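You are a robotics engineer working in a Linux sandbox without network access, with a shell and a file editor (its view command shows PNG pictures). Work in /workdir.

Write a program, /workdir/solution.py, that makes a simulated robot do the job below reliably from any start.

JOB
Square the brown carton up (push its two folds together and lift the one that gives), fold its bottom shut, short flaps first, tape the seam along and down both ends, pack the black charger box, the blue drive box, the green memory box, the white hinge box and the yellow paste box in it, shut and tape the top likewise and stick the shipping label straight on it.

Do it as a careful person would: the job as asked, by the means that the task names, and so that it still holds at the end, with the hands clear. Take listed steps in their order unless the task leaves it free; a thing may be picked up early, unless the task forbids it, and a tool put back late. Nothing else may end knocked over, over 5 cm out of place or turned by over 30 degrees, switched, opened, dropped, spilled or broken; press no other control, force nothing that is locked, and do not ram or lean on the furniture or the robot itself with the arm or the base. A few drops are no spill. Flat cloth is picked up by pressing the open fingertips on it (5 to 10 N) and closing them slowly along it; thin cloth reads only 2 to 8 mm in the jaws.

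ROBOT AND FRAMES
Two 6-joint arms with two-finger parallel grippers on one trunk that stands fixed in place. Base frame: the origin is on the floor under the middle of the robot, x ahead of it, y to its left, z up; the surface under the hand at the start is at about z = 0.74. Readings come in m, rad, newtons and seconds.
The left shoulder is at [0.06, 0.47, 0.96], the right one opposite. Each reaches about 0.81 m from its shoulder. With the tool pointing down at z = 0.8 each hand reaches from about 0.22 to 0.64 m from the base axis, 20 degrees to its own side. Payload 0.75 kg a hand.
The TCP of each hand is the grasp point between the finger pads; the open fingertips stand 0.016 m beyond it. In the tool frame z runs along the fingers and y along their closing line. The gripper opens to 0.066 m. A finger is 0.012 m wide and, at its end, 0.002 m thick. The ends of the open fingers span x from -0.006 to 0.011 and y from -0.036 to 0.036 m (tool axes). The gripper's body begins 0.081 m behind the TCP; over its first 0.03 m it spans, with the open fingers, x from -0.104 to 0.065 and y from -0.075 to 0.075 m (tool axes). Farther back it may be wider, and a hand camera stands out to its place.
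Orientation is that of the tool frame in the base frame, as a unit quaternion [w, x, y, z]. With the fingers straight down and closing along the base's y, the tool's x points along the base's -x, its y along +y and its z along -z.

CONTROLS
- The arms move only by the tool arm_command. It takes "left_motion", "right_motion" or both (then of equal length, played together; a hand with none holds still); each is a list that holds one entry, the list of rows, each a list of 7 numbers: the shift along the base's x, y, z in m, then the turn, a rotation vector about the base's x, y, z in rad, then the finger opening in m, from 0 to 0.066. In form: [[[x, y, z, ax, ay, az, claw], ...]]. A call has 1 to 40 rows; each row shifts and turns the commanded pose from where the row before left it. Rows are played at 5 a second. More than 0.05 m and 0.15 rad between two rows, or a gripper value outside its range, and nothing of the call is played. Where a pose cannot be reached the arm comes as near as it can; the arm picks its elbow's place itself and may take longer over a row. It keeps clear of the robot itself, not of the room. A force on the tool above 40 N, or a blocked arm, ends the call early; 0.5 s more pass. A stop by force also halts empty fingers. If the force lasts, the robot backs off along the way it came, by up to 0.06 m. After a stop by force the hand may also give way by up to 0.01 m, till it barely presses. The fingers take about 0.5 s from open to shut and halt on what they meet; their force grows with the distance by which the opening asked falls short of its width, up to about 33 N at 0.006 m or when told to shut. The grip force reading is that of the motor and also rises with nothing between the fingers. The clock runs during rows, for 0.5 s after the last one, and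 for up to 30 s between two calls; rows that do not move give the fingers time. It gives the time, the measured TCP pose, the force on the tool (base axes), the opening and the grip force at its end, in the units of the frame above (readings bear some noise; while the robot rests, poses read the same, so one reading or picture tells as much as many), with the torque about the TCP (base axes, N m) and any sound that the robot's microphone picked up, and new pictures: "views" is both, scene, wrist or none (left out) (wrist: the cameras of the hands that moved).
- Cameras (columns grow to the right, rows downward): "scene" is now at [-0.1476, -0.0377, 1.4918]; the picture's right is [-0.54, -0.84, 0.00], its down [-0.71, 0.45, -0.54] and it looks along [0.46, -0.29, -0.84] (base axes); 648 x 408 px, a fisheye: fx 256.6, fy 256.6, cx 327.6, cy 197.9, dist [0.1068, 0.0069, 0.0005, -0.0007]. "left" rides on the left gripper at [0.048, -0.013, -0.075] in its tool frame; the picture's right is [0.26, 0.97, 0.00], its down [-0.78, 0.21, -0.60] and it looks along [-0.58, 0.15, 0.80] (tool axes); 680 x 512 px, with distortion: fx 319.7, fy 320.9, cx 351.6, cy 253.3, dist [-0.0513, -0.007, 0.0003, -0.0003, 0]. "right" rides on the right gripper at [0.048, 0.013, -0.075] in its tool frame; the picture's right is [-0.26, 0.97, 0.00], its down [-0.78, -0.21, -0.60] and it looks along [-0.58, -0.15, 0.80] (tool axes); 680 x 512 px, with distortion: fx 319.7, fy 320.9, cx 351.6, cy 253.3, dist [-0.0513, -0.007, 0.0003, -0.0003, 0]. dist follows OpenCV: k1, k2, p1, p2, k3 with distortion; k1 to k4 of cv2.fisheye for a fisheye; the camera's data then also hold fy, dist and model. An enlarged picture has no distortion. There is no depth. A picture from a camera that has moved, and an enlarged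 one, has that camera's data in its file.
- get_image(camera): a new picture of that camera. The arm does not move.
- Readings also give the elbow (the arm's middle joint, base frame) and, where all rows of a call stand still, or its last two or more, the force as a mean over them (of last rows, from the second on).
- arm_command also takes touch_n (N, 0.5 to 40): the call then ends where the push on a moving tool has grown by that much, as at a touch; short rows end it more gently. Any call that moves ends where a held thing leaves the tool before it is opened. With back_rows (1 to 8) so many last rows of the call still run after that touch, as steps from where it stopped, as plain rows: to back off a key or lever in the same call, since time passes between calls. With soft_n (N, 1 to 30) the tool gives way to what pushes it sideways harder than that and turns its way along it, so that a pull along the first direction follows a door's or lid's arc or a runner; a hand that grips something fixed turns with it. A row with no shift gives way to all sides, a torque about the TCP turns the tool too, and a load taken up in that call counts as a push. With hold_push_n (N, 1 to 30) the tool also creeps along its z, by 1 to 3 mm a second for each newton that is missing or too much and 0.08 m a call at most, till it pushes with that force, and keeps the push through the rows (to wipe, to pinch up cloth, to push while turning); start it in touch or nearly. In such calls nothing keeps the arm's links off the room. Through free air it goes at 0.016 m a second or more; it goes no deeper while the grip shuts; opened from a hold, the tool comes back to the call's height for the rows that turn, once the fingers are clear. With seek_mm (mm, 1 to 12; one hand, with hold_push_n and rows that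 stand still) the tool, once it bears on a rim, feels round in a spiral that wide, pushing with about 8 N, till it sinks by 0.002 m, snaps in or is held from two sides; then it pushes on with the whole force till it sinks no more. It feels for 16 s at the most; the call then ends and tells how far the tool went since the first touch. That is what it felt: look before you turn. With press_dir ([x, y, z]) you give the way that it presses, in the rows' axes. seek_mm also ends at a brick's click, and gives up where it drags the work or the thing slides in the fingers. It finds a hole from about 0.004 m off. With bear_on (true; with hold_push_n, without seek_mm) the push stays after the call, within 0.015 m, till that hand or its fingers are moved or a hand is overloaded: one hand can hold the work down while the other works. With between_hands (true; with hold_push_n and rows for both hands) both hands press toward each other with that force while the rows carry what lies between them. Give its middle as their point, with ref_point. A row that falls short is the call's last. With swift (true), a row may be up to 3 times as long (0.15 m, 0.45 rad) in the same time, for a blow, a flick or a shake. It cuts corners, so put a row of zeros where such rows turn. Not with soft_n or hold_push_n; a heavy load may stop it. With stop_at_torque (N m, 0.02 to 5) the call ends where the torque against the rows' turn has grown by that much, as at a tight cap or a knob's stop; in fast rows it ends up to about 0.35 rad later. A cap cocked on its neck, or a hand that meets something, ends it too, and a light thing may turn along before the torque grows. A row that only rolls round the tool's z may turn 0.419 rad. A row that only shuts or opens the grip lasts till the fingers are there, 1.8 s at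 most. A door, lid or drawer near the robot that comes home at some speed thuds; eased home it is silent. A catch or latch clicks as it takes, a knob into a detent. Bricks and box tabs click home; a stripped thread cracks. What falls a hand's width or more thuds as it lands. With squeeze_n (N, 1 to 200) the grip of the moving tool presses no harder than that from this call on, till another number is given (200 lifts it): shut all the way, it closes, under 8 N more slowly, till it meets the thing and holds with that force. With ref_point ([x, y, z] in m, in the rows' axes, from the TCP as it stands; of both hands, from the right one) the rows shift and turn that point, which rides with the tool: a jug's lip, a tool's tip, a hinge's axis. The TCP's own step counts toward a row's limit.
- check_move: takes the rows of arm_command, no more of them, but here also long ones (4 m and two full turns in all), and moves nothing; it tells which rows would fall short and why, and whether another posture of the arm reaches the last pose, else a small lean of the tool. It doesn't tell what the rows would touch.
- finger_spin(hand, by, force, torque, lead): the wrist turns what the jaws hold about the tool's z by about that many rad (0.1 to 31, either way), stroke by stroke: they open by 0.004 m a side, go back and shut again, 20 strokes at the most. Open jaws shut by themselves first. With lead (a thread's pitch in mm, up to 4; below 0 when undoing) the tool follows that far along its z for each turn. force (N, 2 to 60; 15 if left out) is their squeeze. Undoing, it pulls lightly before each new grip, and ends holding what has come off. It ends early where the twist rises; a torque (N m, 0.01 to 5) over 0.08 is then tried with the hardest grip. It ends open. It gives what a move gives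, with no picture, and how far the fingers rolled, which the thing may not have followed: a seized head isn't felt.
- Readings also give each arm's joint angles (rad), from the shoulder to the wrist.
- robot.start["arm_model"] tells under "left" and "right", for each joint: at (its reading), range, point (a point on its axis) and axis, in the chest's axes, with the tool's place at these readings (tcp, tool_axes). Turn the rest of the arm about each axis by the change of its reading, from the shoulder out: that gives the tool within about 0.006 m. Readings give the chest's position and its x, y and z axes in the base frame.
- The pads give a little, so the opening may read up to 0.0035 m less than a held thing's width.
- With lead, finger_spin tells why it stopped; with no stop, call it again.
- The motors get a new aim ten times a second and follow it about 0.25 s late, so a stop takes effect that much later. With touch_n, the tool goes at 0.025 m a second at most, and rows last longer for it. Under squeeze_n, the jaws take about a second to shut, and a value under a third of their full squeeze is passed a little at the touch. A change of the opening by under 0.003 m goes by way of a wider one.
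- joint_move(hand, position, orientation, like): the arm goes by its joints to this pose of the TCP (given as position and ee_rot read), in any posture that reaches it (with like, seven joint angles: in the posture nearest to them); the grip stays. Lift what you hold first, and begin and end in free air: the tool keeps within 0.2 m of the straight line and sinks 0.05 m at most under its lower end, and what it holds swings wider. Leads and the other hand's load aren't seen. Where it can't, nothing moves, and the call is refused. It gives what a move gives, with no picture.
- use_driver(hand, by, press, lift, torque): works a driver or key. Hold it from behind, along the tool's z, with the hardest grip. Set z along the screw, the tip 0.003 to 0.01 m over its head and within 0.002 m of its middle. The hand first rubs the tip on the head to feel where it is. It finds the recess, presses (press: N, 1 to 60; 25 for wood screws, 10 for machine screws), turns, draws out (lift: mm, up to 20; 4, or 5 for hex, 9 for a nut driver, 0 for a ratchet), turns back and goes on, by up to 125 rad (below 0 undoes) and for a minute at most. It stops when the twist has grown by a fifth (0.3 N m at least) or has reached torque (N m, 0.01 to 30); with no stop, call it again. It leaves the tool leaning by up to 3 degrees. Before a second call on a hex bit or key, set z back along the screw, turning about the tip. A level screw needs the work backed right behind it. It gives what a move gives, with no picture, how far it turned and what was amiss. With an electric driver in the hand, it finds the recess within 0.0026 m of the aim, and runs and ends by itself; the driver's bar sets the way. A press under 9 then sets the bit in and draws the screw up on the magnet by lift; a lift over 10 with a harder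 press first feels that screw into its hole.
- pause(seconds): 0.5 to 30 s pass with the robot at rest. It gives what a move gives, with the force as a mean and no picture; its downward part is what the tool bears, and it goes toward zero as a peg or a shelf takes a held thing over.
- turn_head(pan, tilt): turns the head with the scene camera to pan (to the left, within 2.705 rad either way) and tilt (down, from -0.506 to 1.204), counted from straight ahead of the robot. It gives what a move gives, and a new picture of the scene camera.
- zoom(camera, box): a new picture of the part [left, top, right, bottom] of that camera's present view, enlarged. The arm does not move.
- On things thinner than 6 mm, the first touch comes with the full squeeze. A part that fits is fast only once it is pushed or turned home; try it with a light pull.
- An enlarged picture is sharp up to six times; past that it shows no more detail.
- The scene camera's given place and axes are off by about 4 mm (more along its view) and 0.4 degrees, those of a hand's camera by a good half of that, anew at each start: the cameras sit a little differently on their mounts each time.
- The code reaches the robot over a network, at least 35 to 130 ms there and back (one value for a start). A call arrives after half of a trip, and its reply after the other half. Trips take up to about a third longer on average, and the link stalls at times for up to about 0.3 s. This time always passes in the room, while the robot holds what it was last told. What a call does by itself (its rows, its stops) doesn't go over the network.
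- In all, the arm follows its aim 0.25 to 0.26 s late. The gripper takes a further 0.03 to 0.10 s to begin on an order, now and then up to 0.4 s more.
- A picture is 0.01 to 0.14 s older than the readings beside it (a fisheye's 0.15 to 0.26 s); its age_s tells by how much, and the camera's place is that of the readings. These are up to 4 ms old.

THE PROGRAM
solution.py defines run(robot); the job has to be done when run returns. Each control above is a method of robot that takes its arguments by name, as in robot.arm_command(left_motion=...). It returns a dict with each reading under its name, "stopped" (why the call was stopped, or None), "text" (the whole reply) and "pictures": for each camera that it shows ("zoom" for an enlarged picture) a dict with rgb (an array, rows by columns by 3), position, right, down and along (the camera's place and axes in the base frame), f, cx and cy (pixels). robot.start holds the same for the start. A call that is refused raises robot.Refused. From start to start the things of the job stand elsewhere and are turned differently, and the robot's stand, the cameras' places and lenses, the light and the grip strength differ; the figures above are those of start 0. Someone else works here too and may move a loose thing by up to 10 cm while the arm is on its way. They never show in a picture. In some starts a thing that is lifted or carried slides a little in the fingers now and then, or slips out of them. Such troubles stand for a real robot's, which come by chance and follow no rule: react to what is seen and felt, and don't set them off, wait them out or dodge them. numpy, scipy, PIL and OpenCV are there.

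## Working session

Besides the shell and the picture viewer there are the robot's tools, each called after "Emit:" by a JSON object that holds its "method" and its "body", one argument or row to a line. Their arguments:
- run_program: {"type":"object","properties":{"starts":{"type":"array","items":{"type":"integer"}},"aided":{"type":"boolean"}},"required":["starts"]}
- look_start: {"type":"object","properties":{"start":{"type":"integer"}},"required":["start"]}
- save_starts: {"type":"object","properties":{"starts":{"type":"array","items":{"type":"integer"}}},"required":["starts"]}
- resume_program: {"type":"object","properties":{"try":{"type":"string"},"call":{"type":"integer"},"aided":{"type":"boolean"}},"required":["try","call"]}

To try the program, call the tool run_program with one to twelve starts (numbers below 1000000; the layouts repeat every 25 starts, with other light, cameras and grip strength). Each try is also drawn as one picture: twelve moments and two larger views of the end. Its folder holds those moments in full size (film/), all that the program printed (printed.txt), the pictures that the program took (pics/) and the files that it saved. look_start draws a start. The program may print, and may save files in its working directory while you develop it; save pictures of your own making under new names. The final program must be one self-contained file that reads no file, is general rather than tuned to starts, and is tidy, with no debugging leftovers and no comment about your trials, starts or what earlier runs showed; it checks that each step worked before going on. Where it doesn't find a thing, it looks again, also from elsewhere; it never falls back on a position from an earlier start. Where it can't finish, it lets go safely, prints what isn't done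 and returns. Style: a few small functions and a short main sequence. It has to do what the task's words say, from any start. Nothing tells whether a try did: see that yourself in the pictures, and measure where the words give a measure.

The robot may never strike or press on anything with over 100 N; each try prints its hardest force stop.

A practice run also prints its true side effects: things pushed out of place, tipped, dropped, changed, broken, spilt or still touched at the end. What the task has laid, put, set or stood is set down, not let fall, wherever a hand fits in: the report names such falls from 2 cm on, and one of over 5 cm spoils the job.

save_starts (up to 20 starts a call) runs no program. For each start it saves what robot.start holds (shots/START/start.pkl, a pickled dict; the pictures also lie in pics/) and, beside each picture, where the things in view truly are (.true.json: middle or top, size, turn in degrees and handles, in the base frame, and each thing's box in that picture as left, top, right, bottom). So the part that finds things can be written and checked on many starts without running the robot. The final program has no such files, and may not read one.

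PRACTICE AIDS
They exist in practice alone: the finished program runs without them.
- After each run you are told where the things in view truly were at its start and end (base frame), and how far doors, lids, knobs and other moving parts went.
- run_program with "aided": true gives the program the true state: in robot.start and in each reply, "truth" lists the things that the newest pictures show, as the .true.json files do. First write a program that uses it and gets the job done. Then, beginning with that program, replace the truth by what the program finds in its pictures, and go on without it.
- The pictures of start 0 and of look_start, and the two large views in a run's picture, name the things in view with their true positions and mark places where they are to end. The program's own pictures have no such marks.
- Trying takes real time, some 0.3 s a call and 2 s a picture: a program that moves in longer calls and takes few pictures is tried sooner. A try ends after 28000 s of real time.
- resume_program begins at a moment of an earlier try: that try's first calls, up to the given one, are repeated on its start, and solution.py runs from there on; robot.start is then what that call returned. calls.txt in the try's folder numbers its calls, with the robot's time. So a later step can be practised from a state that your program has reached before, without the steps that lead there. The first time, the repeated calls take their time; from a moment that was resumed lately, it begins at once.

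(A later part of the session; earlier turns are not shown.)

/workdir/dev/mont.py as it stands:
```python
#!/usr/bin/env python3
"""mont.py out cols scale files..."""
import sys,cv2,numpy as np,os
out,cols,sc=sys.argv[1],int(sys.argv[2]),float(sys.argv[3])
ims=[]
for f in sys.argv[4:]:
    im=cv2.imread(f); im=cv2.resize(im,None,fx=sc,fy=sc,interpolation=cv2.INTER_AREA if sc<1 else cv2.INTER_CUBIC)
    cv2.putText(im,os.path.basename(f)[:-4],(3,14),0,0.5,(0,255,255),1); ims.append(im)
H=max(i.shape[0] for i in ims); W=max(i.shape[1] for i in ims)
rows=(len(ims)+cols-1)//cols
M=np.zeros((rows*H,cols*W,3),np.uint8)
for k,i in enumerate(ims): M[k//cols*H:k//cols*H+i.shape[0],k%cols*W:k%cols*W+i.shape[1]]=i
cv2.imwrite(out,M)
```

```bash
cd /workdir; cat src/70_tape.py src/75_label.py dev/e.py dev/harness.py dev/truthsense.py dev/build.py dev/last.sh
```

```text
# ---------------------------------------------------------------- taping

# The tool's pose on the lying gun's handle, and how far the gun then droops till its handle rests on the gripper.
GUN_GRASP = fingertips([-0.062, -0.02, 0.002], aim(-Z, -Y))
DROOP = 47 * DEG
GUN_HOLD = turned(GUN_GRASP, -DROOP * Y, GUN_GRASP[:3, 3])
WALL, TOP = BODY[1] + ROLLER_RADIUS, CARD + ROLLER_RADIUS
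# The roller's way in the lid's frame: y, z, the gun's lean in degrees, and its push along y and z in newtons.
UP_THE_END = [(-0.19, -0.02, 30, 0, 0), (-0.155, -0.052, 38, 0, 0), (-WALL, -0.052, 38, 1, 1), (-WALL, -0.052, 38, 6.5, 2),
              (-WALL, 0.002, 38, 6.5, 3), (-WALL, 0.018, 36, 3, 3), (-0.133, 0.028, 34, 2, 2), (-0.104, 0.026, 32, 2, 1),
              (-0.104, TOP, 30, 1, -5), (-0.055, TOP, 22, 0, -5)]
DOWN_THE_END = [(0.0, TOP, 5, 1, -5), (0.06, TOP, -25, 1, -5), (0.105, TOP, -52, 1, -5), (0.122, TOP, -55, 2, -4),
                (0.136, 0.008, -56, 2, -2), (0.14, -0.005, -57, 0, -1), (WALL, -0.005, -57, -6, -1), (WALL, -0.042, -57, -6, -1)]
CUT = [(0.143, -0.044, -55, 0, 0), (0.147, -0.058, -46, 0, -1), (0.17, -0.055, -28, 1, 0), (0.185, 0.04, -28, 0, 0)]


def gun_pose(lid, y, z, lean):
    """The gun's frame with its roller over the seam's line."""
    return lid @ pose([0, y, z], turn(lean * DEG * X) @ np.c_[-Z, -Y, -X]) @ pose(-ROLLER)


def take_hold(arm, hold):
    """Note that the hand has the gun, with the tool at this pose in the gun's frame."""
    arm.hold = hold
    arm.carry(place(inverse(hold), GUN_OUTLINE), GUN_WEIGHT, place(inverse(hold), ROLL), place(inverse(hold), ROLLER))


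def take_gun(rig):
    arm, grasp = rig.right, rig.world["gun"].frame @ GUN_GRASP
    run = lambda twist: [shifted(grasp, up * Z) @ level(0, 0, 0, twist * DEG) for up in (0.1, 0, 0.22)]
    plan = rig.plan(arm, run, 0.045, touch=("gun", "table"), twist=(0, 4, -4, 8, -8))
    rig.enter(plan)
    rig.play([plan], np.s_[1:2], speed=0.1, rest=2)
    rig.grip(arm, 0)
    take_hold(arm, GUN_HOLD)
    rig.play([plan], np.s_[2:], speed=0.1, rest=3)
    rig.gun_home = rig.world.pop("gun")


def put_gun_back(rig):
    """Set the gun's head on the table, and let the table turn it level between the fingers."""
    arm, home = rig.right, rig.gun_home.frame
    grip, foot = arm.hold[:3, 3], ROLLER * [1, 0, 0] + 0.01 * X

    def run(twist):
        lowered = [home @ level(0, 0, 0, twist * DEG) @ pose(foot + turn(droop * Y) @ (grip - foot), GUN_GRASP[:3, :3])
                   for droop in np.linspace(DROOP, 0, 7)]
        return [shifted(lowered[0], 0.06 * Z)] + lowered

    arm.carried, outline = arm.carried[:0], arm.carried
    plan = rig.plan(arm, run, 0.022, touch=("table",), twist=(0, 4, -4, 8, -8))
    arm.carried = outline
    rig.enter(plan)
    rig.play([plan], np.s_[1:], speed=0.06, rest=2)
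    arm.carry()
    rig.grip(arm, 0.045)
    rig.move({arm: [shifted(arm.goal, 0.12 * Z)]})
    rig.world["gun"] = rig.gun_home


def plan_over(rig, arm, carton, run, opening, **options):
    """A plan for work on the shut carton with the gun off the table."""
    with rig.supposing({"carton": carton.but(flaps=CARD), "gun": None}):
        return rig.plan(arm, run, opening, touch=("carton",), **options)


def plan_roller(rig, carton, way, **options):
    lid = carton.lid
    run = [Aim(gun_pose(lid, y, z, lean) @ rig.right.hold, None, lid[:3, :3] @ [0, *push]) for y, z, lean, *push in way]
    return plan_over(rig, rig.right, carton, lambda: run, 0.022, beside=parked(rig.left), **options)


def plan_hold_shut(rig, carton, beside):
    """The left hand's open fingers come down on both long flaps."""
    lid = carton.lid

    def run(tilt, along):
        at = lambda up, force: Aim(lid @ fingertips([0, along, up], slanted(tilt, -Y, X)), None, -force * Z)
        return [at(0.085, 0), at(0.05, 0), at(0.03, 6), at(0.005, 17), at(0.005, 0), at(0.06, 0)]

    return plan_over(rig, rig.left, carton, run, OPEN, beside=beside, tilt=(45, 38, 52), along=(0.06, 0.08))


def plan_hold_down(rig, carton, beside):
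    """The left hand's shut fingers bear on the far flap, beside the gun's way."""
    lid = carton.lid

    def run(tilt, swing, across, along, roll):
        toward = heading((swing - 90) * DEG)
        axes = slanted(tilt, toward, np.cross(Z, toward)) @ turn(roll * DEG * Z)
        at = lambda up, force: Aim(lid @ fingertips([across, along, up], axes), None, -force * Z)
        return [at(0.05, 0), at(0.006, 0), at(0.005, 18), at(0.005, 0), at(0.05, 0)]

    return plan_over(rig, rig.left, carton, run, 0.0, beside=beside, tilt=(45, 35, 55), swing=(-30, -15, -45, -60, 0),
                     across=(0.055, 0.065, 0.075), along=(0.06, 0.08, 0.1), roll=(0, 90, -90))


def plan_taping(rig, carton):
    roller = plan_roller(rig, carton, UP_THE_END + DOWN_THE_END + CUT)
    yield roller
    yield plan_hold_shut(rig, carton, roller._replace(postures=roller.postures[:15]))
    yield plan_hold_down(rig, carton, roller._replace(postures=roller.postures[14:]))


def plan_closing(rig, carton):
    """All that the arms do to shut and tape the upper flaps."""
    yield from plan_long_flaps(rig, carton)
    yield from plan_short_flaps(rig, carton)
    take_hold(rig.right, GUN_HOLD)
    plans = list(plan_taping(rig, carton))
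    rig.right.carry()
    yield from plans


def tape_seam(rig, carton):
    """Roll one strip up the right end wall, along the seam and down the left end wall, and cut it."""
    take_gun(rig)
    first, shut, _ = plan_taping(rig, carton)
    rig.enter(first, shut)
    rig.play([shut], np.s_[1:4], speed=0.05, rest=2)
    carton.flaps = CARD
    find_carton(rig, carton)
    take_hold(rig.right, find_hold(rig))
    first = plan_roller(rig, carton, UP_THE_END, onward=True)
    rig.play([first], np.s_[:2], speed=0.08)
    rig.play([first], np.s_[2:], speed=0.035)
    probe(rig, carton, "up")
    rig.play([shut], np.s_[4:], speed=0.1)
    second = plan_roller(rig, carton, DOWN_THE_END + CUT, onward=True)
    down = plan_hold_down(rig, carton, second)
    rig.enter(down)
    rig.play([down], np.s_[1:3], speed=0.05)
    rig.play([second], np.s_[:3], speed=0.045, spin=0.4)
    probe(rig, carton, "top")
    rig.play([second], np.s_[3:len(DOWN_THE_END)], speed=0.03)
    probe(rig, carton, "wall2")
    rig.play([second], np.s_[len(DOWN_THE_END):], speed=0.06, spin=0.4)
    rig.play([down], np.s_[3:], speed=0.1)
    put_gun_back(rig)


# ---------------------------------------------------------------- the label

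PINCH = 0.014


def label_grasp(tilt, roll):
    """The tool's pose in the label's frame, whose x runs from the free end."""
    return fingertips([PINCH - LABEL[0] / 2, 0, 0], slanted(90 - tilt, X, roll * Z))


def plan_peel(rig, label):
    def run(tilt, roll):
        grasp = label_grasp(tilt, roll)
        return [label @ shifted(grasp, shift) for shift in ([-0.04, 0, 0.035], [-0.022, 0, 0.002], 0 * Z, [-0.01, 0, 0.02], [0, 0, 0.06], [-0.01, 0, 0.14])]

    return rig.plan(rig.left, run, 0.022, touch=("label feeder",), tilt=(25, 32), roll=(1, -1))
def main(robot):
    rig=restore(robot,'056_start19',220); L,R=rig.arms; c=rig.world['carton']
    move_carton(rig,c,level(0.40,-0.19,TABLE,36*DEG),0); park(rig,L,R); find_carton(rig,c); checkpoint(rig,'slid')
    fold_short_flaps(rig,c,20); park(rig,L,R); find_carton(rig,c); checkpoint(rig,'short')
    fold_long_flaps(rig,c); park(rig,L,R); find_carton(rig,c); checkpoint(rig,'long')
    tape_seam(rig,c); park(rig,L,R); find_carton(rig,c); checkpoint(rig,'taped')
    lab=find_label(rig); p=plan_peel(rig,lab); rig.enter(p); rig.play([p],np.s_[1:3],speed=0.04,rest=2)
    snap(rig,'pre',arm=L); snap(rig,'pre',block(lab[:3,3],[.1,.1,.05])); rig.grip(L,0); checkpoint(rig,'pinched')
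    for k in (3,4,5):
        rig.play([p],np.s_[k:k+1],speed=0.04); snap(rig,'peel',block(lab[:3,3]+.05*Z,[.1,.1,.08]))
    snap(rig,'held',arm=L); checkpoint(rig,'peeled')
# ======== development harness ========
import re, pickle, os, sys, time, traceback
np.set_printoptions(precision=3, suppress=True, linewidth=200)
_LOG = None
_RIG = None
def note(*a):
    global _LOG
    if _LOG is None: _LOG = open('log.txt', 'a')
    print('[%s]' % (getattr(_RIG, 'calls', '-')), *[round(x, 4) if isinstance(x, float) else x for x in a], file=_LOG, flush=True)
def keep(name, what):
    pickle.dump(freeze(what), open('%03d_%s.pkl' % (getattr(_RIG, 'calls', 0), name), 'wb'))
def freeze(o):
    import io
    class P(pickle.Pickler):
        def reducer_override(self, x):
            if isinstance(x, type) and x.__module__ == Rig.__module__: return (eval, ('__import__("builtins")._CLS[%r]' % x.__name__,))
            return NotImplemented
    b = io.BytesIO(); P(b).dump(o); return b.getvalue()
def thaw(path):
    import builtins
    builtins._CLS = globals()
    return pickle.loads(pickle.load(open(path, 'rb')))
_call = Rig.call
def _traced(self, control, **k):
    global _RIG
    _RIG = self
    r = _call(self, control, **k)
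    self.calls = getattr(self, 'calls', 0) + 1
    if control in ('arm_command', 'pause', 'joint_move'):
        s = ''
        with open('raw.pkl','ab') as f: pickle.dump([(self.calls,a.name,a.command,a.reading,a.joints,a.force,r[a.name+'_wrist_torque'],r['stopped'],list(k)) for a in self.arms],f)
        for a in self.arms:
            if control != 'arm_command' or a.name + '_motion' in k:
                g = gap(a.goal, a.pose)
                s += ' %s p%s e%s r%.1f F%s w%.1f %s' % (a.name[0].upper(), np.round(a.pose[:3, 3], 3), np.round(g[:3] * 1000).astype(int), np.linalg.norm(g[3:]) / DEG, np.round(a.force).astype(int), a.width * 1000, np.round(a.joints, 1) if control!='arm_command' or len(k[a.name+'_motion'][0])>14 else '')
        note('t%.0f' % r['t'], s, {x: y for x, y in k.items() if 'motion' not in x and control!='joint_move'} or '', *[l.replace('the force on the tool changed by as much as was asked','touch').replace('; the commanded pose now lies on the row\'s line, as far along as the tool got','')[:200] for l in r['text'].split('\n') if not re.match(r'(t:|left_|right_|chest|head|left joints|right joints|stops so far)',l)])
    if r.get('truth'): self.truth = {**getattr(self, 'truth', {}), **{t['name']: t for t in r['truth']}}; self.fresh = {t['name']: t for t in r['truth']}
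    return r
Rig.call = _traced
def checkpoint(rig, name=''):
    robot = rig.robot
    rig.robot = None
    pickle.dump(freeze(rig), open('ck_%d.pkl' % rig.calls, 'wb'))
    rig.robot = robot
    note('CHECKPOINT', name, rig.calls)
    if name: print('ck', name, rig.calls)
def restore(robot, run=None, call=None):
    """state of the earlier try whose readings match the resumed start"""
    global _RIG
    import glob
    rig = thaw('/workdir/runs/%s/ck_%d.pkl' % (run, call))
    rig.robot = robot; upgrade(rig)
    _RIG = rig
    return rig
def angles(rig):
    return {''.join(w[0] for w in k[13:].split()): t['now'] for k, t in getattr(rig, 'fresh', {}).items() if 'now' in t}
def snap(rig, name, points=None, arm=None):
    v = rig.look(arm) if arm else rig.survey(points)
    cv2.imwrite('s%03d_%s.png' % (rig.calls, name), v.rgb[:, :, ::-1])
    c = getattr(rig, 'fresh', {}).get('brown carton')
    note('snap', name, c and (c['centre'], c['yaw'], c['tilt'], c['size']), angles(rig))
    keep(name, v)
    return v

def seat(arm):
    s=-arm.side
    return pose([0.048,0.013*s,-0.075],Rotation.from_matrix(np.c_[[-0.26*s,0.97,0],[-0.78,-0.21*s,-0.6],[-0.58,-0.15*s,0.8]]).as_matrix())
def viewpose(arm,target,dist,axes):
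    """TCP pose with these axes whose camera has the target in the picture's middle-top"""
    c=seat(arm); d=unit(c[:3,2]-0.15*c[:3,1])
    return pose(np.array(target)-axes@(c[:3,3]+dist*d),axes)
def wz(rig,arm,name,pts,v=None):
    v=v or rig.look(arm); u=v.pixels(np.array(pts)).reshape(-1,2); m=(u.max(0)+u.min(0))/2; h=np.ptp(u,axis=0).max()/2
    z=View(rig.call('zoom',camera=arm.name,box=[int(max(0,m[0]-h)),int(max(0,m[1]-h)),int(min(680,m[0]+h)),int(min(512,m[1]+h))])['pictures']['zoom'])
    z.pose=v.pose@inverse(v.told)@z.told
    cv2.imwrite('s%03d_%s.png'%(rig.calls,name),z.rgb[:,:,::-1]); keep(name,z); return z

HALF=np.array([0.1235,0.0935,0.05])
def truebox(rig):
    """carton frame from truth: x to the left wall, z to the top, y to the back wall"""
    t=rig.truth; c=np.array(t['brown carton']['centre']); f=rig.fresh
    for k in ('left wall','right wall','back wall'):
        if 'brown carton '+k in f: z=-unit(f['brown carton '+k]['axis']); break
    else: z=None
    for k,s in (('front bottom flap',1),('back bottom flap',-1),('front top flap',-1),('back top flap',1)):
        if 'brown carton '+k in f: x=s*unit(f['brown carton '+k]['axis']); break
    else: x=None
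    y=unit(np.cross(z,x)); x=np.cross(y,z)
    w=[f['brown carton '+k]['now'] for k in ('left wall','right wall') if 'brown carton '+k in f]+[180-f['brown carton back wall']['now'] for k in [0] if 'brown carton back wall' in f]
    a=np.mean(w)*DEG
    B=pose(c+0.00175*y+0.09*(y*np.sin(a)-x*np.cos(a)),np.c_[x,y,z]); note('box',B[:3,3],x,z,a/DEG)
    return B,a
def trueflat(rig):
    t=rig.truth['brown carton']; return pose(np.r_[t['centre'][:2],TABLE],turn(Z*(t['yaw']+90)*DEG))
def truegun(rig,guess):
    """frame at the roller's middle from truth; guess = its rough pose"""
    g=getattr(rig,'fresh',{}).get('red tape gun')
    if not g: note('no gun truth'); return guess
    c=np.array(g['centre']); h=np.array(g['handles'][0])-c
    def res(v):
        M=turn(v)@guess[:3,:3]; w=np.hypot(*M[:2,0])
        return np.r_[(M@[-0.093,-0.017,0]-h)/0.001,(np.arccos(M[2,2])/DEG-g['tilt'])/0.5,w*wrap(bearing(M[:,0])-g['yaw']*DEG)/DEG/0.5,v/0.2]
    s=optimize.least_squares(res,np.zeros(3)); M=turn(s.x)@guess[:3,:3]
    out=pose(c+M@[0.139,-0.052,0],M); note('truegun',gap(guess,out)[:3]*1000,gap(guess,out)[3:]/DEG,s.fun[:5]); return out
def _around(carton): return block(carton.body[:3,3]+0.02*Z,[0.16,0.17,0.13])
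def find_carton(rig,carton):
    snap(rig,'carton%d'%carton.tumbles,_around(carton))
    try: B,a=truebox(rig)
    except Exception: note('carton not seen'); return 90
    y=unit(B[:3,0]*[1,1,0]); y*=np.sign(y@carton.spot[:3,1]); new=level(B[0,3],B[1,3],TABLE,bearing(y)-np.pi/2)
    g=gap(carton.spot,new); note('carton off',g[:2]*1000,g[5]/DEG,'h',(B[2,3]-carton.body[2,3])*1000,'wall',a/DEG); carton.spot=new; return a/DEG
def find_hold(rig):
    R=rig.right; g=R.pose@inverse(R.hold); snap(rig,'hold',block(place(g,[0.03,0,0.03]),[0.13,0.13,0.13]))
    return inverse(truegun(rig,g@pose(ROLLER))@pose(-ROLLER))@R.pose
def world_from_truth(rig,truth):
    for k in ('roll','handle'): rig.world.pop(k,None)
    for k,t in truth.items():
        if k in BOXES or k=='label feeder': rig.world[k]=Solid(pose(t['centre'],turn(Z*t['yaw']*DEG)),np.array(t['size'])/2)
        if k=='red tape gun': rig.world['gun']=Gun(level(*t['centre'][:2],TABLE,t['yaw']*DEG))
    x,y,_=rig.world['gun'].frame[:3,3]; B=turn(30*DEG*Y)
    rig.world['board']=Solid(pose([x+0.305,y+0.27,TABLE],B)@pose([0.01,0,0.17]),[0.01,0.18,0.17])
    rig.world['board2']=Solid(pose([x+0.225,y+1.0,TABLE],B)@pose([0.01,0,0.2]),[0.01,0.18,0.2])
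    add_wall(rig); add_zone(rig,truth)
def add_wall(rig):
    g=rig.world.get('gun') or rig.gun_home
    rig.world['wall']=Solid(pose([0.5,min(-0.665,g.frame[1,3]-0.18)-0.5,1]),[1,0.5,1])
def upgrade(rig):
    if len(rig.left.errors)!=len(ARM_ERRORS):
        rig.left.errors,rig.right.errors,rig.head_errors=np.split(np.load('/workdir/dev/err19.npy'),[len(ARM_ERRORS),2*len(ARM_ERRORS)])
        for a in rig.arms: a.goal=a.true_pose(a.plan)
    rig.heard=''
    if 'gun' in rig.world or hasattr(rig,'gun_home'): add_wall(rig)
    c=rig.world.get('carton')
    if hasattr(c,'beyond'): c.flaps=c.beyond['bottom' if c.tumbles<2 else 'top']; c.hollow=False; del c.beyond
    if len(getattr(rig,'zone',[]))!=2 and 'gun' in rig.world: add_zone(rig,layout_truth(19))
    for a in rig.arms:
        if not hasattr(a,'contact'): a.carry()
def layout_truth(i):
    import json; d={}
    for c in ['scene','left','right']:
        for t in json.load(open(f'/workdir/shots/{i%25}/pics/000_{c}.true.json'))['things']: d[t['name']]=t
    if os.path.exists('/workdir/dev/extra_truth.json'): d={**json.load(open('/workdir/dev/extra_truth.json'))[str(i%25)],**d}
    return d
def run(robot):
    try: main(robot)
    except Exception as e:
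        note(traceback.format_exc()); print('ERR',str(e)[:120],[f.name for f in traceback.extract_tb(e.__traceback__)][1:])
def probe(rig,c,tag='',pic=False):
    R=rig.right; g=R.pose@inverse(R.hold); pts=np.vstack([block(place(g,[0.08,-0.02,0.03]),[0.09,0.09,0.09]),block(c.lid[:3,3],[0.1,0.1,0.02])])
    v=rig.survey(pts)
    if pic: cv2.imwrite('s%03d_%s.png' % (rig.calls, tag), v.rgb[:, :, ::-1])
    global note; n=note; note=lambda *a:0
    try:
        G=truegun(rig,g@pose(ROLLER)); B,_=truebox(rig)
    except Exception: return
    finally: note=n
    y=unit(B[:3,0]*[1,1,0]); y*=np.sign(y@c.spot[:3,1]); lid=level(B[0,3],B[1,3],B[2,3]+BODY[2],bearing(y)-np.pi/2)
    want=inverse(c.lid)@R.goal@inverse(R.hold)@pose(ROLLER); rel=inverse(lid)@G; M=rel[:3,:3]@np.c_[-Z,-Y,-X].T
    note('PROBE',tag,'want',np.round(want[1:3,3]*1000),'true',np.round(rel[:3,3]*1000),'rot',np.round(turn_vector(M)/DEG),'slip',np.round((inverse(c.lid)@lid)[:3,3]*1000),'F',np.round(-c.lid[:3,:3].T@R.force),'w%.1f'%(R.width*1000),rig.heard[-30:]); rig.heard=''
def add_zone(rig,T):
    t=T['brown carton']; f=pose(np.r_[t['centre'][:2],TABLE],turn(Z*(t['yaw']+90)*DEG))
    pts=[place(f,[[-.1415,.12,0],[.1415,.12,0],[.1415,-.3,0],[-.1415,-.3,0]])]+[s.corners for k,s in rig.world.items() if k in BOXES or k=='label feeder']
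    P=np.vstack(pts)[:,:2]; rig.zone=np.array([P.min(0),P.max(0)]); rig.zone[0,1]-=0.05; rig.zone[1,1]+=0.12; g=rig.world['gun'].frame[:3,3] if 'gun' in rig.world else rig.gun_home.frame[:3,3]; rig.world['tray']=Solid(pose([g[0]-0.05,g[1]+1.05,TABLE]),[0.13,0.2,0.025])
def find_box(rig,name):
    b=rig.world[name]; snap(rig,name[:4],block(b.middle,[0.1,0.1,0.05])); t=rig.truth[name]
    if name not in rig.fresh: note('not seen',name); return
    new=pose(t['centre'],turn(Z*t['yaw']*DEG)); g=gap(b.frame,new); note('box off',name,g[:3]*1000,wrap(g[5],np.pi)/DEG); b.frame=new
def find_label(rig):
    t=rig.truth['shipping label']; return level(*t['centre'],(t['yaw']+90)*DEG)
#!/usr/bin/env python3
"""build.py [exp.py] : concatenates src (+ harness + experiment) into solution.py"""
import sys,glob
s=''.join(open(f).read() for f in sorted(glob.glob('/workdir/src/*.py')))
open('/workdir/dev/core.py','w').write(s)
if len(sys.argv)>1:
    s+='\n\n'+open('/workdir/dev/harness.py').read()+'\n'+open('/workdir/dev/truthsense.py').read()+'\n\n'+open(sys.argv[1]).read()
compile(s,'solution.py','exec')
open('/workdir/solution.py','w').write(s)
#!/bin/bash
# last.sh [cols scale] : log and montage of snaps of the newest run
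cd /workdir; d=$(ls -d runs/* | tail -1); echo $d
grep -v CHECKPOINT $d/log.txt | grep -vE "\] (way|plan|box) " | sed -E "s/ \[[-0-9. ]{20,}\]//g; s/ r[0-9.]+ F/ F/g" | cut -c1-${W:-230} | tail -n ${N:-40}
rm -f tmp/a.png; ls $d/s[0-9]*.png >/dev/null 2>&1 && dev/mont.py tmp/a.png ${1:-3} ${2:-0.7} $d/s[0-9]*.png
```

```bash
cd /workdir; cat src/65_pack.py; cat dev/sim.py dev/dv.py dev/dry.py; ls runs | tail -30
```

```text
# ---------------------------------------------------------------- moving and packing the boxes

# The gripper fits between the long flaps only if it leans toward its small camera.
LEAN = 20
FLOOR = TABLE + 2 * CARD
STACK = {"black charger box": 0.0, "white hinge box": 0.036, "yellow paste box": 0.064}
ENDS = {"blue drive box": -1, "green memory box": 1}


def box_grasp(box, tilt):
    """The tool's pose in a box's frame, with the fingers on its long sides."""
    return fingertips([0.005, 0, max(0.005, 2 * box.half[2] - 0.026) - box.half[2]], slanted(tilt, X, Y))


def jaws_for(box):
    return min(OPEN, 2 * box.half[1] + 0.02)


def reach(arm, points):
    return np.linalg.norm((points - arm.shoulder)[..., :2], axis=-1)


def inside_zone(rig, points):
    """How far points lie within the stretch of table that the job's things took up at first."""
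    return np.minimum(points[..., :2] - rig.zone[0], rig.zone[1] - points[..., :2]).min(-1)


def free_places(rig, box, wanted, count=8):
    """Some free places on the table for a box's middle, well apart and the nearest first, of those that are wanted."""
    places = lattice([0.2, -0.6, box.half[2] + TABLE], [0.7, 0.5, 0], (34, 74, 1))
    places = places[wanted(places) & (inside_zone(rig, places) > 0.03)]
    places = places[rig.room(places, ["table"]) > box.half[1] + 0.03]
    places, found = places[np.argsort(np.linalg.norm(places - box.middle, axis=1))], []
    while len(places) and len(found) < count:
        found.append(places[0])
        places = places[np.linalg.norm(places - places[0], axis=1) > 0.04]
    return found


def slides_free(rig, box, goal):
    """Whether a box keeps off all else as it slides straight to a goal."""
    rim = lattice(-box.half * [1, 1, 0], box.half * [1, 1, 0], (5, 3, 1))
    room = rig.room(place(nudged(box.frame, np.linspace(np.zeros(6), gap(box.frame, goal), 16)), rim), ["table"]).min(1)
    return room[-1] > 0.012 and room.min() > min(0.012, room[0] - 0.002)


def plan_drag(rig, arm, box, spot):
    """Two fingertips bear on the box's top and take it along; the hand leans as far as its reach needs."""
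    near_end = np.sign((arm.shoulder - box.middle) @ box.frame[:3, 0]) * box.frame[:3, 0]

    def run(extra, swing, inset):
        toward = heading(bearing((box.middle + spot) / 2 - arm.shoulder) + swing * DEG)
        begin, end = (fingertips(point, slanted(np.interp(reach(arm, point), [0.55, 0.66, 0.77], [0, 28, 58]) + extra,
                                                toward, np.cross(Z, toward)))
                      for point in np.array([box.middle, spot]) + inset * near_end + box.half[2] * Z)
        return [shifted(begin, 0.05 * Z), begin, Aim(begin, None, -5 * Z), Aim(end, None, -5 * Z), Aim(end, None, 0 * Z),
                shifted(end, 0.05 * Z)]

    return rig.plan(arm, run, 2 * box.half[1] - 0.016, extra=(5, -2, 15), swing=(0, 18, -18, 36, -36), inset=(0, 0.01, 0.025))


def plan_pick(rig, arm, box, tilts):
    def run(tilt, end):
        grasp = box.frame @ level(0, 0, 0, end) @ box_grasp(box, tilt)
        return [shifted(grasp, 0.075 * Z), grasp, shifted(grasp, 0.075 * Z)]

    return rig.plan(arm, run, jaws_for(box), touch=("table",), tilt=tilts, end=(0, np.pi))


def plan_inside(rig, arm, carton, opening, poses):
    """A run inside the open carton, given for a hand that points away from the robot, or the same turned about."""
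    def run(way):
        return [carton.spot @ level(0, 0, 0, way) @ target for target in poses(np.cos(way))]

    with rig.supposing({"carton": carton.but(hollow=True)}):
        return rig.plan(arm, run, opening, touch=("table", "carton"), way=(0, np.pi))


def plan_stow(rig, arm, carton, name, box):
    def poses(sign):
        low = pose([0.011, 0.02 * sign * ENDS.get(name, 0), FLOOR - TABLE + STACK.get(name, 0) + box.half[2]]) @ box_grasp(box, LEAN)
        high = shifted(low, [0.003, -low[1, 3] / 2, 0.245 - low[2, 3]])
        return [high, shifted(low, [0, 0, 0.02]), low, high]

    return plan_inside(rig, arm, carton, jaws_for(box), poses)


def drags(rig, box, wanted):
    """Steps (plans, the box afterward) that drag a box to a wanted place."""
    for spot, arm in itertools.product(free_places(rig, box, wanted), rig.arms):
        moved = Solid(pose(spot, box.frame[:3, :3]), box.half)
        if max(reach(arm, spot), reach(arm, box.middle)) < 0.8 and slides_free(rig, box, moved.frame):
            plan = plan_drag(rig, arm, box, spot)
            if sound([plan]):
                yield [plan], moved


def carries(rig, box, wanted, facing):
    """Steps that carry a box to a wanted place, and leave it pointing at a shoulder or half way between both."""
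    for arm in rig.arms:
        for tilt in (LEAN, 40) * bool(reach(arm, box.middle) < 0.73):
            take = plan_pick(rig, arm, box, (tilt,))
            for spot in free_places(rig, box, lambda places: wanted(places) & (reach(arm, places) < 0.68)) * sound([take]):
                for origin in (facing.shoulder, (facing.shoulder + arm.shoulder) / 2, arm.shoulder):
                    moved = Solid(level(*spot, bearing(spot - origin)), box.half)
                    if rig.room(moved.corners, ["table"]).min() > 0.012:
                        put = plan_pick(rig, arm, moved, (tilt,))
                        if sound([put]):
                            yield [take, put], moved


def next_step(rig, carton, name):
    """The first step of the shortest way to get a box into the carton, and how many steps that has."""
    box = rig.world[name]
    with rig.supposing({name: None}):
        stows = [plan for plan in (plan_stow(rig, arm, carton, name, box) for arm in rig.arms[::-1]) if sound([plan])]

        def last_steps(box):
            for stow in stows:
                if reach(stow.arm, box.middle) < 0.67:
                    take = plan_pick(rig, stow.arm, box, (LEAN,))
                    if sound([take]):
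                        yield [take, stow], None

        def within(arm, distance):
            return lambda places: (reach(arm, places) < distance) & (carton.distance(places) > 0.08)

        def last_but_one(box):
            for stow in stows:
                for step in itertools.chain(drags(rig, box, within(stow.arm, 0.6)), drags(rig, box, within(stow.arm, 0.555)),
                                            carries(rig, box, within(stow.arm, 0.62), stow.arm)):
                    if any(last_steps(step[1])):
                        yield step

        def steps_nearer(box):
            for distance, arm in itertools.product((0.55, 0.58, 0.61, 0.64, 0.67, 0.7), rig.arms[::-1] * bool(stows)):
                if distance < min(reach(each, box.middle) for each in rig.arms) - 0.015:
                    yield from drags(rig, box, within(arm, distance))

        for count, steps in enumerate((last_steps, last_but_one, steps_nearer), 1):
            for step in steps(box):
                return step, count
    return None, 10


def pick(rig, name, plan):
    arm, box = plan.arm, rig.world.pop(name)
    rig.play([plan], np.s_[1:2], speed=0.08, rest=2)
    rig.grip(arm, 2 * box.half[1] - 0.007)
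    arm.carry(place(inverse(arm.goal), box.corners), 1.0)
    rig.play([plan], np.s_[2:], speed=0.1)
    return box


def set_down(rig, box, plan):
    rig.enter(plan)
    if len(plan.run) > 3:
        rig.play([plan], np.s_[1:-2], speed=0.1, rest=0)
    rig.play([plan], np.s_[-2:-1], speed=0.05, rest=2)
    plan.arm.carry()
    rig.grip(plan.arm, min(OPEN, 2 * box.half[1] + 0.011))
    rig.play([plan], np.s_[-1:], speed=0.12)


def take_step(rig, name, plans, moved):
    rig.enter(plans[0])
    if len(plans) == 1:
        (plan,) = plans
        (lift,) = feel_surface(rig, {plan.arm: plan.run[1].pose})
        rig.play([displaced(plan, pose(lift * Z))], np.s_[2:], speed=0.07)
    else:
        set_down(rig, pick(rig, name, plans[0]), plans[1])
    if moved:
        rig.world[name] = moved
    elif name in ENDS:
        push_to_end(rig, plans[0].arm, rig.world["carton"], name)
    park(rig, plans[0].arm)


def pack_box(rig, carton, name):
    for attempt in range(6):
        find_box(rig, name)
        step, count = next_step(rig, carton, name)
        if step is None:
            break
        take_step(rig, name, *step)
        if count == 1:
            return
    raise Failed(f"the {name} cannot be got hold of")


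def push_to_end(rig, arm, carton, name):
    """Push a box on to its end wall, out of the way of the short flap."""
    def poses(sign):
        def at(along, up, roll=0):
            side = sign * ENDS[name]
            return fingertips([0.016, side * along, FLOOR - TABLE + up], turn(side * roll * DEG * X) @ slanted(LEAN, X, Y))

        last = LENGTH / 2 - BOXES[name][1] - OPEN / 2 - 0.003
        return [at(-0.01, 0.22), at(-0.02, 0.035), at(-0.02, 0.005), at(0, 0.005), at(last, 0.005, 9), at(0, 0.01), at(0, 0.22)]

    plan = plan_inside(rig, arm, carton, 0.0, poses)
    rig.enter(plan)
    rig.play([plan], np.s_[1:2], speed=0.12, rest=0)
    rig.move({arm: [plan.run[2], plan.run[3]._replace(opening=0.02), plan.run[4]._replace(opening=OPEN)]}, speed=0.035, rest=3)
    rig.play([plan], np.s_[5:], speed=0.12)
"""offline kinematic stand-in: from sim import *; rig=layout(i)"""
import sys,glob,json,pickle,builtins,os,types,time
_src=''.join(open(f).read() for f in sorted(glob.glob('/workdir/src/*.py')))+open('/workdir/dev/harness.py').read()+open('/workdir/dev/truthsense.py').read()
exec(compile(_src,'core','exec'),globals())
LOG=[]
def note(*a): LOG.append(a)
def keep(*a,**k): pass
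snap=checkpoint=wz=keep
def _fake(self,control,**k):
    self.calls=getattr(self,'calls',0)+1
    for a in self.arms:
        a.joints=a.plan; a.reading=a.command; a.width=a.opening
        if a.name+'_motion' in k: self.t=getattr(self,'t',0)+(0.2*len(k[a.name+'_motion'][0])+0.6)/sum('_motion' in x for x in k)
    return {'stopped':None,'text':''}
Rig.call=_fake
_row=Arm.row
def _checked(self,aim):
    before=self.plan; r=_row(self,aim); q,sp=self.posture(aim.pose,self.plan)
    m=min(15*sp,(q-self.limits[0]).min(),(self.limits[1]-q).min(),0.9-np.abs(q-before).max())
    if m<0.02: LOG.append(('ROW',self.name,round(m,2),sys._getframe(3).f_code.co_name))
    return r
Arm.row=_checked
def find_carton(rig,carton): return 90
def find_hold(rig): return rig.right.hold
def layout(i):
    rig=Rig(types.SimpleNamespace(start=pickle.load(open(f'/workdir/shots/{i}/start.pkl','rb'))))
    for a in rig.arms: a.plan=a.joints=PARKED.copy(); a.goal=a.command=a.reading=a.true_pose(a.plan)
    T=layout_truth(i); c=T['brown carton']['centre']
    T.setdefault('red tape gun',dict(centre=[c[0]+0.02,c[1]-0.43,0.77],yaw=6))
    if 'label feeder' not in T:
        l=T['shipping label']; T['label feeder']=dict(centre=np.r_[(np.array(l['centre'])+0.023*heading((l['yaw']+90)*DEG))[:2],0.777],yaw=l['yaw'],size=[0.12,0.118,0.075])
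    world_from_truth(rig,T); rig.truth=T; LOG.clear()
    return rig
def report(v=False):
    out=[]
    for a in LOG:
        if a[0]=='plan' and (v or a[3]<0.35): out.append('%s %s %.2f %s'%(a[1].split('.')[0],a[2][0],a[3],list(a[4].values()) if v else ''))
        if a[0]=='way' and (a[3]<0.01 or v and a[2]): out.append('way %s %d %.3f'%a[1:4])
        if a[0]=='ROW' and str(a[1:2]+a[3:]) not in out: out.append(str(a[1:2]+a[3:]))
    LOG.clear(); return out
_plan=Rig.plan
def _why(self,arm,make,opening,touch=(),beside=None,onward=False,**ch):
    p=_plan(self,arm,make,opening,touch,beside,onward,**ch); q=p.postures
    R={'q%d'%(j+1):np.minimum(q[:,j]-arm.limits[0,j],arm.limits[1,j]-q[:,j])/0.25 for j in range(6)}
    R['sing']=(q[:,4]*np.sign(q[0,4])-0.1)/0.25
    R['jump']=np.r_[0.8-np.abs(np.diff(q,axis=0)).max(-1),1]/0.25
    poses=densified(np.array([[arm.goal]*onward+[a.pose for a in p.run if a.pose is not None]]))[0]
    R['reach']=(15*arm.solve(poses,q[0])[1]-0.05)/0.25
    links,body,ends=arm.outline(q,opening); n=len(q)
    for k,s in self.world.items():
        R['link/'+k]=(s.distance(links).reshape(n,-1).min(1)-0.04)/0.025; R['body/'+k]=s.distance(body).reshape(n,-1).min(1)/0.025
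        if k not in touch: R['end/'+k]=s.distance(ends).reshape(n,-1).min(1)/0.025
    c=self.clearance(arm,q,opening,touch,beside)/0.025
    k=min(R,key=lambda k:R[k].min()); why='%s@%.0f%%'%(k,100*R[k].argmin()/len(R[k])) if R[k].min()<c+1e-6 else 'other'
    LOG[-1]=LOG[-1]+(why,); return p
Rig.plan=_why
def report(v=False):
    out=[]
    for a in LOG:
        if a[0]=='plan' and (v or a[3]<0.3): out.append('%s %s %.2f %s %s'%(a[1].split('.')[0],a[2][0],a[3],list(a[4].values()) if v else '',a[5] if a[3]<0.6 else ''))
        if a[0]=='way' and a[3]<0.01: out.append('way %s %d %.3f'%a[1:4])
        if a[0]=='ROW' and str(a[1:2]+a[3:]) not in out: out.append(str(a[1:2]+a[3:]))
    LOG.clear(); return out
def lenient():
    def enter(self,*plans):
        for p in plans:
            a=p.arm; a.plan=a.joints=p.postures[0]; a.goal=a.command=a.true_pose(a.plan); a.opening=p.opening
    Rig.enter=enter; Rig.travel=lambda self,a,q,o:(setattr(a,'plan',q),setattr(a,'goal',a.true_pose(q)))
probe=keep
find_box=keep
"""offline helpers: from dv import *"""
import sys,glob,json,pickle,builtins,os,types
_src=open('/workdir/dev/core.py').read()+open('/workdir/dev/harness.py').read()+open('/workdir/dev/truthsense.py').read()
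exec(compile(_src,'core','exec'),globals())
def note(*a): print(*[round(x,4) if isinstance(x,float) else x for x in a])
def keep(*a): pass
def ld(pat):
    f=sorted(glob.glob('/workdir/runs/'+pat)); return thaw(f[-1])
def draw(v,pts,col=(255,0,255),im=None,closed=True):
    im=v.rgb.copy() if im is None else im
    cv2.polylines(im,[np.round(v.pixels(np.array(pts))*16).astype(np.int32)],closed,col,1,cv2.LINE_AA,4); return im
def save(name,im,sc=1): cv2.imwrite('/workdir/tmp/%s.png'%name,cv2.resize(im,None,fx=sc,fy=sc,interpolation=cv2.INTER_CUBIC if sc>=1 else cv2.INTER_AREA)[...,::-1] if im.ndim==3 else cv2.resize(im,None,fx=sc,fy=sc))
def tile(ims,cols):
    H=max(i.shape[0] for i in ims); W=max(i.shape[1] for i in ims); M=np.zeros((-(-len(ims)//cols)*H,cols*W,3),np.uint8)
    for k,i in enumerate(ims): M[k//cols*H:k//cols*H+i.shape[0],k%cols*W:k%cols*W+i.shape[1]]=i if i.ndim==3 else i[...,None]
    return M
def truth0(i):
    d={}
    for c in ['scene','left','right']:
        for t in json.load(open(f'/workdir/shots/{i%25}/pics/000_{c}.true.json'))['things']: d[t['name']]=t
    return d
def topface(t):
    return place(pose(t['centre'],turn(Z*t['yaw']*DEG)),np.array([[1,1,1],[1,-1,1],[-1,-1,1],[-1,1,1]])*np.array(t['size'])/2)
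def tri(obs):
    A=np.zeros((3,3)); b=np.zeros(3)
    for v,u in obs:
        r=v.rays(np.array(u,float)); M=np.eye(3)-np.outer(r,r); A+=M; b+=M@v.eye
    p=np.linalg.solve(A,b); return p,[float(np.round(np.linalg.norm(v.pixels(p)-u),1)) for v,u in obs]
def ortho(v,F,xr,yr,z,res=0.0005):
    xs=np.arange(*xr,res); ys=np.arange(yr[1],yr[0],-res)
    return v.sample(place(F,np.stack([*np.meshgrid(xs,ys),np.full((len(ys),len(xs)),z)],-1)))
def scatter(x,y,xr,yr,c=None,size=(560,420),grid=(0.1,0.1)):
    W,H=size; im=np.full((H,W,3),255,np.uint8); u=(np.array(x)-xr[0])/(xr[1]-xr[0])*W; v=H-(np.array(y)-yr[0])/(yr[1]-yr[0])*H
    for g in np.arange(np.ceil(xr[0]/grid[0])*grid[0],xr[1],grid[0]): k=int((g-xr[0])/(xr[1]-xr[0])*W); cv2.line(im,(k,0),(k,H),(220,220,220)); cv2.putText(im,'%.3g'%round(g,5),(k,H-4),0,0.35,(0,0,0))
    for g in np.arange(np.ceil(yr[0]/grid[1])*grid[1],yr[1],grid[1]): k=int(H-(g-yr[0])/(yr[1]-yr[0])*H); cv2.line(im,(0,k),(W,k),(220,220,220)); cv2.putText(im,'%.3g'%round(g,5),(2,k),0,0.35,(0,0,0))
    cols=cv2.applyColorMap((np.clip(np.zeros(len(u)) if c is None else c,0,1)*255).astype(np.uint8)[:,None],cv2.COLORMAP_JET)[:,0,::-1]
    for a,b,k in zip(u,v,cols): cv2.circle(im,(int(np.clip(a,-9,W+9)),int(np.clip(b,-9,H+9))),1,tuple(map(int,k)),-1)
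    return im
#!/usr/bin/env python3
"""dry run of dev/e.py on the kinematic stand-in"""
import sys,os; sys.path.insert(0,'/workdir/dev'); os.makedirs('/workdir/tmp/dry',exist_ok=True); os.chdir('/workdir/tmp/dry')
import sim
exec(compile(open('/workdir/dev/e.py').read(),'e.py','exec'),sim.__dict__)
try: sim.main(sim.types.SimpleNamespace(start={})); print('dry ok')
finally: print(*sim.report('-v' in sys.argv),sep=' | ')
030_start19
031_start19
032_start19
033_start19
034_start19
035_start19
036_start19
037_start19
038_start19
039_start19
040_start19
041_start19
042_start19
043_start19
044_start19
045_start19
046_start19
047_start19
048_start19
049_start19
050_start19
051_start19
052_start19
053_start19
054_start19
055_start19
056_start19
057_start19
058_start19
059_start19
```

```bash
cd /workdir; grep -vE "\] (way|plan|box) " runs/059_start19/log.txt | sed -E "s/ \[[-0-9. ]{20,}\]//g" | cut -c1-260 | sed -n '/CHECKPOINT long/,/CHECKPOINT taped/p'; ls runs/059_start19; echo; grep -E "PROBE|heard" runs/051_start19/log.txt | cut -c1-220
```

```text
[250] CHECKPOINT long 250
[251] t717  R p[ 0.396 -0.496  0.86 ] e[0 1 2] r0.3 F[1 0 1] w44.7 
[252] t719  R p[ 0.396 -0.497  0.758] e[ 0 -1  0] r0.3 F[0 0 2] w44.7  
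[253] t720  R p[ 0.396 -0.497  0.758] e[ 0 -1  0] r0.3 F[0 0 2] w21.7  
[254] t724  R p[ 0.395 -0.497  0.978] e[-1 -1  0] r0.5 F[ 0  0 -7] w21.6  
[255] t732  R p[ 0.542 -0.46   1.076] e[-1 -1 -2] r0.3 F[-4  2 -6] w21.6 
[256] t737  R p[ 0.594 -0.439  0.982] e[-2  2 -1] r0.4 F[ 0 -1 -2] w21.6 
[257] t743  L p[ 0.355 -0.135  0.941] e[-3 -2  0] r0.2 F[-3  5  0] w65.6 
[258] t746  L p[ 0.355 -0.132  0.86 ] e[-3  1 -1] r0.4 F[-3  3 15] w65.2  
[259] snap carton3 ([0.481, -0.136, 0.792], -55.0, 90, [0.24, 0.101, 0.004]) {'ltf': 90.0, 'lw': 89.4, 'btf': 90.3, 'ftf': 90.3, 'lbf': 89.7, 'bw': 90.6, 'bbf': 90.0}
[259] carton off [6.205 0.861] -1.196 h -2.0 wall 89.4
[260] snap hold ([0.481, -0.136, 0.792], -55.0, 90, [0.24, 0.101, 0.004]) {'ltf': 90.0, 'lw': 89.4, 'btf': 90.3, 'ftf': 90.3, 'lbf': 89.7, 'bw': 90.6, 'bbf': 90.0}
[260] truegun
[261] t748  R p[ 0.596 -0.443  0.939] e[ 0  1 -1] r0.6 F[ 0  0 -3] w21.6  
[262] t757  R p[ 0.513 -0.323  1.047] e[1 0 0] r0.4 F[6 0 0] w21.6  heard: rip, snap, rip, rip, rip
[263] PROBE up want [-55.  16.] true [ -3. -57.  17.] rot [22.  0.  1.] slip [ 0.  0. -2.] F [-5.  4. -0.] w21.6 eard: rip, snap, rip, rip, rip
[264] t759  L p[ 0.356 -0.132  0.916] e[-2  0  0] r0.2 F[ 0  0 -2] w65.7  
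[265] t766  L p[ 0.435 -0.083  0.903] e[0 1 0] r0.1 F[-5  5  1] w0.0  
[266] t769  L p[ 0.436 -0.083  0.859] e[0 1 0] r0.4 F[-1  0 15] w0.0  
[267] t774  R p[ 0.388 -0.141  1.078] e[0 2 6] r0.9 F[-1 -3  2] w21.6  heard: rip, rip, rip
[268] t780  R p[0.266 0.026 1.02 ] e[-5  3 -3] r0.7 F[ 0 -8 -3] w21.6  heard: rip, rip, rip
[269] PROBE top want [105.  16.] true [ -8. 107.  15.] rot [-52.   1.   0.] slip [ 0.  0. -2.] F [4. 6. 3.] w21.6 , rip, ripheard: rip, rip, rip
[270] t785  R p[0.255 0.057 0.951] e[ 9 -4  0] r1.2 F[-2  3 -2] w22.9  heard: snap, rip
[271] PROBE wall2 want [136. -42.] true [ -3. 140. -55.] rot [-51.   1.  -3.] slip [ 0.  0. -2.] F [ 0. -4.  2.] w22.9 heard: snap, rip
[272] t790  R p[0.27  0.026 1.092] e[ 0  1 -1] r0.6 F[-2 -7 -6] w22.4 
[273] t792  L p[ 0.437 -0.083  0.906] e[1 1 2] r0.1 F[-1  0 -3] w0.0  
[274] t798  R p[ 0.38  -0.383  1.271] e[-1  0  4] r0.7 F[ 0  1 -2] w21.5  heard: snap
[275] t803  R p[ 0.467 -0.478  0.979] e[0 0 1] r0.4 F[ 0 -1 -2] w21.5 
[276] t809  R p[ 0.388 -0.505  0.763] e[ 3 -1  4] r0.9 F[2 0 2] w21.5 
[277] t810  R p[ 0.386 -0.504  0.76 ] e[1 0 2] r0.6 F[1 0 2] w44.6  
[278] t812  R p[ 0.387 -0.505  0.881] e[ 2 -1  3] r0.4 F[ 0  0 -3] w44.6  
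[279] t819  L p[0.344 0.503 1.115] e[ 0  0 -2] r0.2 F[ 3 -1  2] w66.0 
[280] t827  R p[ 0.343 -0.505  1.119] e[1 1 2] r0.2 F[-1  0 -2] w65.7 
[281] snap carton3 ([0.481, -0.136, 0.792], -55.0, 90, [0.24, 0.101, 0.004]) {'rtf': 90.0}
[281] carton not seen
[281] CHECKPOINT taped 281
230_carton3.pkl
236_short.pkl
240_carton3.pkl
246_long.pkl
250_carton3.pkl
259_carton3.pkl
260_hold.pkl
281_carton3.pkl
284_pre.pkl
285_pre.pkl
288_peel.pkl
290_peel.pkl
292_peel.pkl
293_held.pkl
calls.txt
ck_230.pkl
ck_240.pkl
ck_250.pkl
ck_281.pkl
ck_286.pkl
ck_293.pkl
film
film.png
log.txt
pics
printed.txt
raw.pkl
s230_carton3.png
s236_short.png
s240_carton3.png
s246_long.png
s250_carton3.png
s259_carton3.png
s260_hold.png
s281_carton3.png
s284_pre.png
s285_pre.png
s288_peel.png
s290_peel.png
s292_peel.png
s293_held.png
solution.py

[85] t244  R p[ 0.532 -0.339  1.118] e[ 0 -3  2] r0.1 F[6 0 3] w21.7 [ 0.   0.1  1.5  0.8  1.1 -0.5]  heard: rip, rip, rip, rip
[86] PROBE up want [-55.  16.] true [ -6. -56.  16.] rot [22. -0. -1.] slip [-0. -0. -0.] F [-5.  3. -3.] w21.7 heard: rip, rip, rip, rip
[90] t262  R p[ 0.418 -0.157  1.15 ] e[0 0 7] r1.1 F[ 0 -3  3] w21.7 [ 0.9 -0.   1.5 -0.4  1.   0.4]  heard: rip, rip, rip
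[91] t268  R p[0.312 0.005 1.098] e[-5  2 -4] r0.8 F[ 0 -8 -4] w21.7 [ 1.4  0.5  1.  -1.   1.6  0.5]  heard: rip, rip, rip
[92] PROBE top want [105.  16.] true [ -9. 106.  15.] rot [-52.   2.  -2.] slip [-0. -0. -0.] F [5. 6. 4.] w21.7 , rip, ripheard: rip, rip, rip
[93] t273  R p[0.298 0.037 1.029] e[ 6 -4 -2] r1.0 F[-3  5 -2] w22.5 [ 1.4  0.8  0.9 -1.1  1.6  0.6]  heard: rip
[94] PROBE wall2 want [136. -42.] true [-12. 139. -53.] rot [-52.   4.  -5.] slip [-0. -0. -0.] F [-0. -6.  2.] w22.5 heard: rip
[95] t277  R p[0.309 0.007 1.163] e[-2  0 -3] r0.6 F[-1 -7 -9] w22.4 [ 1.3  0.5  0.7 -0.7  1.6  0.5]  heard: snap
```

```bash
cd /workdir
dev/mont.py tmp/a.png 2 1.0 runs/059_start19/s260_hold.png runs/059_start19/s281_carton3.png; ls runs/059_start19/film runs/059_start19/pics | head -60; cat runs/059_start19/calls.txt | tail -40 | cut -c1-150
```

```text
runs/059_start19/film:
00_595s.png
01_630s.png
02_630s.png
03_665s.png
04_701s.png
05_701s.png
06_743s.png
07_743s.png
08_785s.png
09_827s.png
10_827s.png
11_845s.png

runs/059_start19/pics:
271_zoom.json
271_zoom.png
282_zoom.json
282_zoom.png
289_zoom.json
289_zoom.png
293_zoom.json
293_zoom.png
299_zoom.json
299_zoom.png
304_zoom.json
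304_zoom.png
314_zoom.json
314_zoom.png
315_zoom.json
315_zoom.png
318_zoom.json
318_zoom.png
324_zoom.json
324_zoom.png
327_zoom.json
327_zoom.png
338_zoom.json
338_zoom.png
341_left.json
341_left.png
342_zoom.json
342_zoom.png
345_zoom.json
345_zoom.png
347_zoom.json
347_zoom.png
349_zoom.json
349_zoom.png
350_left.json
350_left.png
254 724.0 s arm_command
255 732.1 s arm_command
256 737.4 s arm_command
257 742.7 s arm_command
258 745.7 s arm_command
259 745.8 s zoom
260 746.0 s zoom
261 748.1 s arm_command
262 756.7 s arm_command
263 756.8 s zoom
264 759.4 s arm_command
265 765.5 s arm_command
266 768.6 s arm_command
267 774.3 s arm_command
268 780.0 s arm_command
269 780.0 s zoom
270 785.1 s arm_command
271 785.2 s zoom
272 789.5 s arm_command
273 792.2 s arm_command
274 797.8 s arm_command
275 803.1 s arm_command
276 808.8 s arm_command
277 810.2 s arm_command
278 811.6 s arm_command
279 819.0 s arm_command
280 827.2 s arm_command
281 827.3 s zoom
282 833.5 s arm_command
283 836.2 s arm_command
284 836.3 s get_image
285 836.4 s zoom
286 838.1 s arm_command
287 839.5 s arm_command
288 839.6 s zoom
289 841.7 s arm_command
290 841.9 s zoom
291 845.0 s arm_command
292 845.1 s zoom
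293 845.2 s get_image
```

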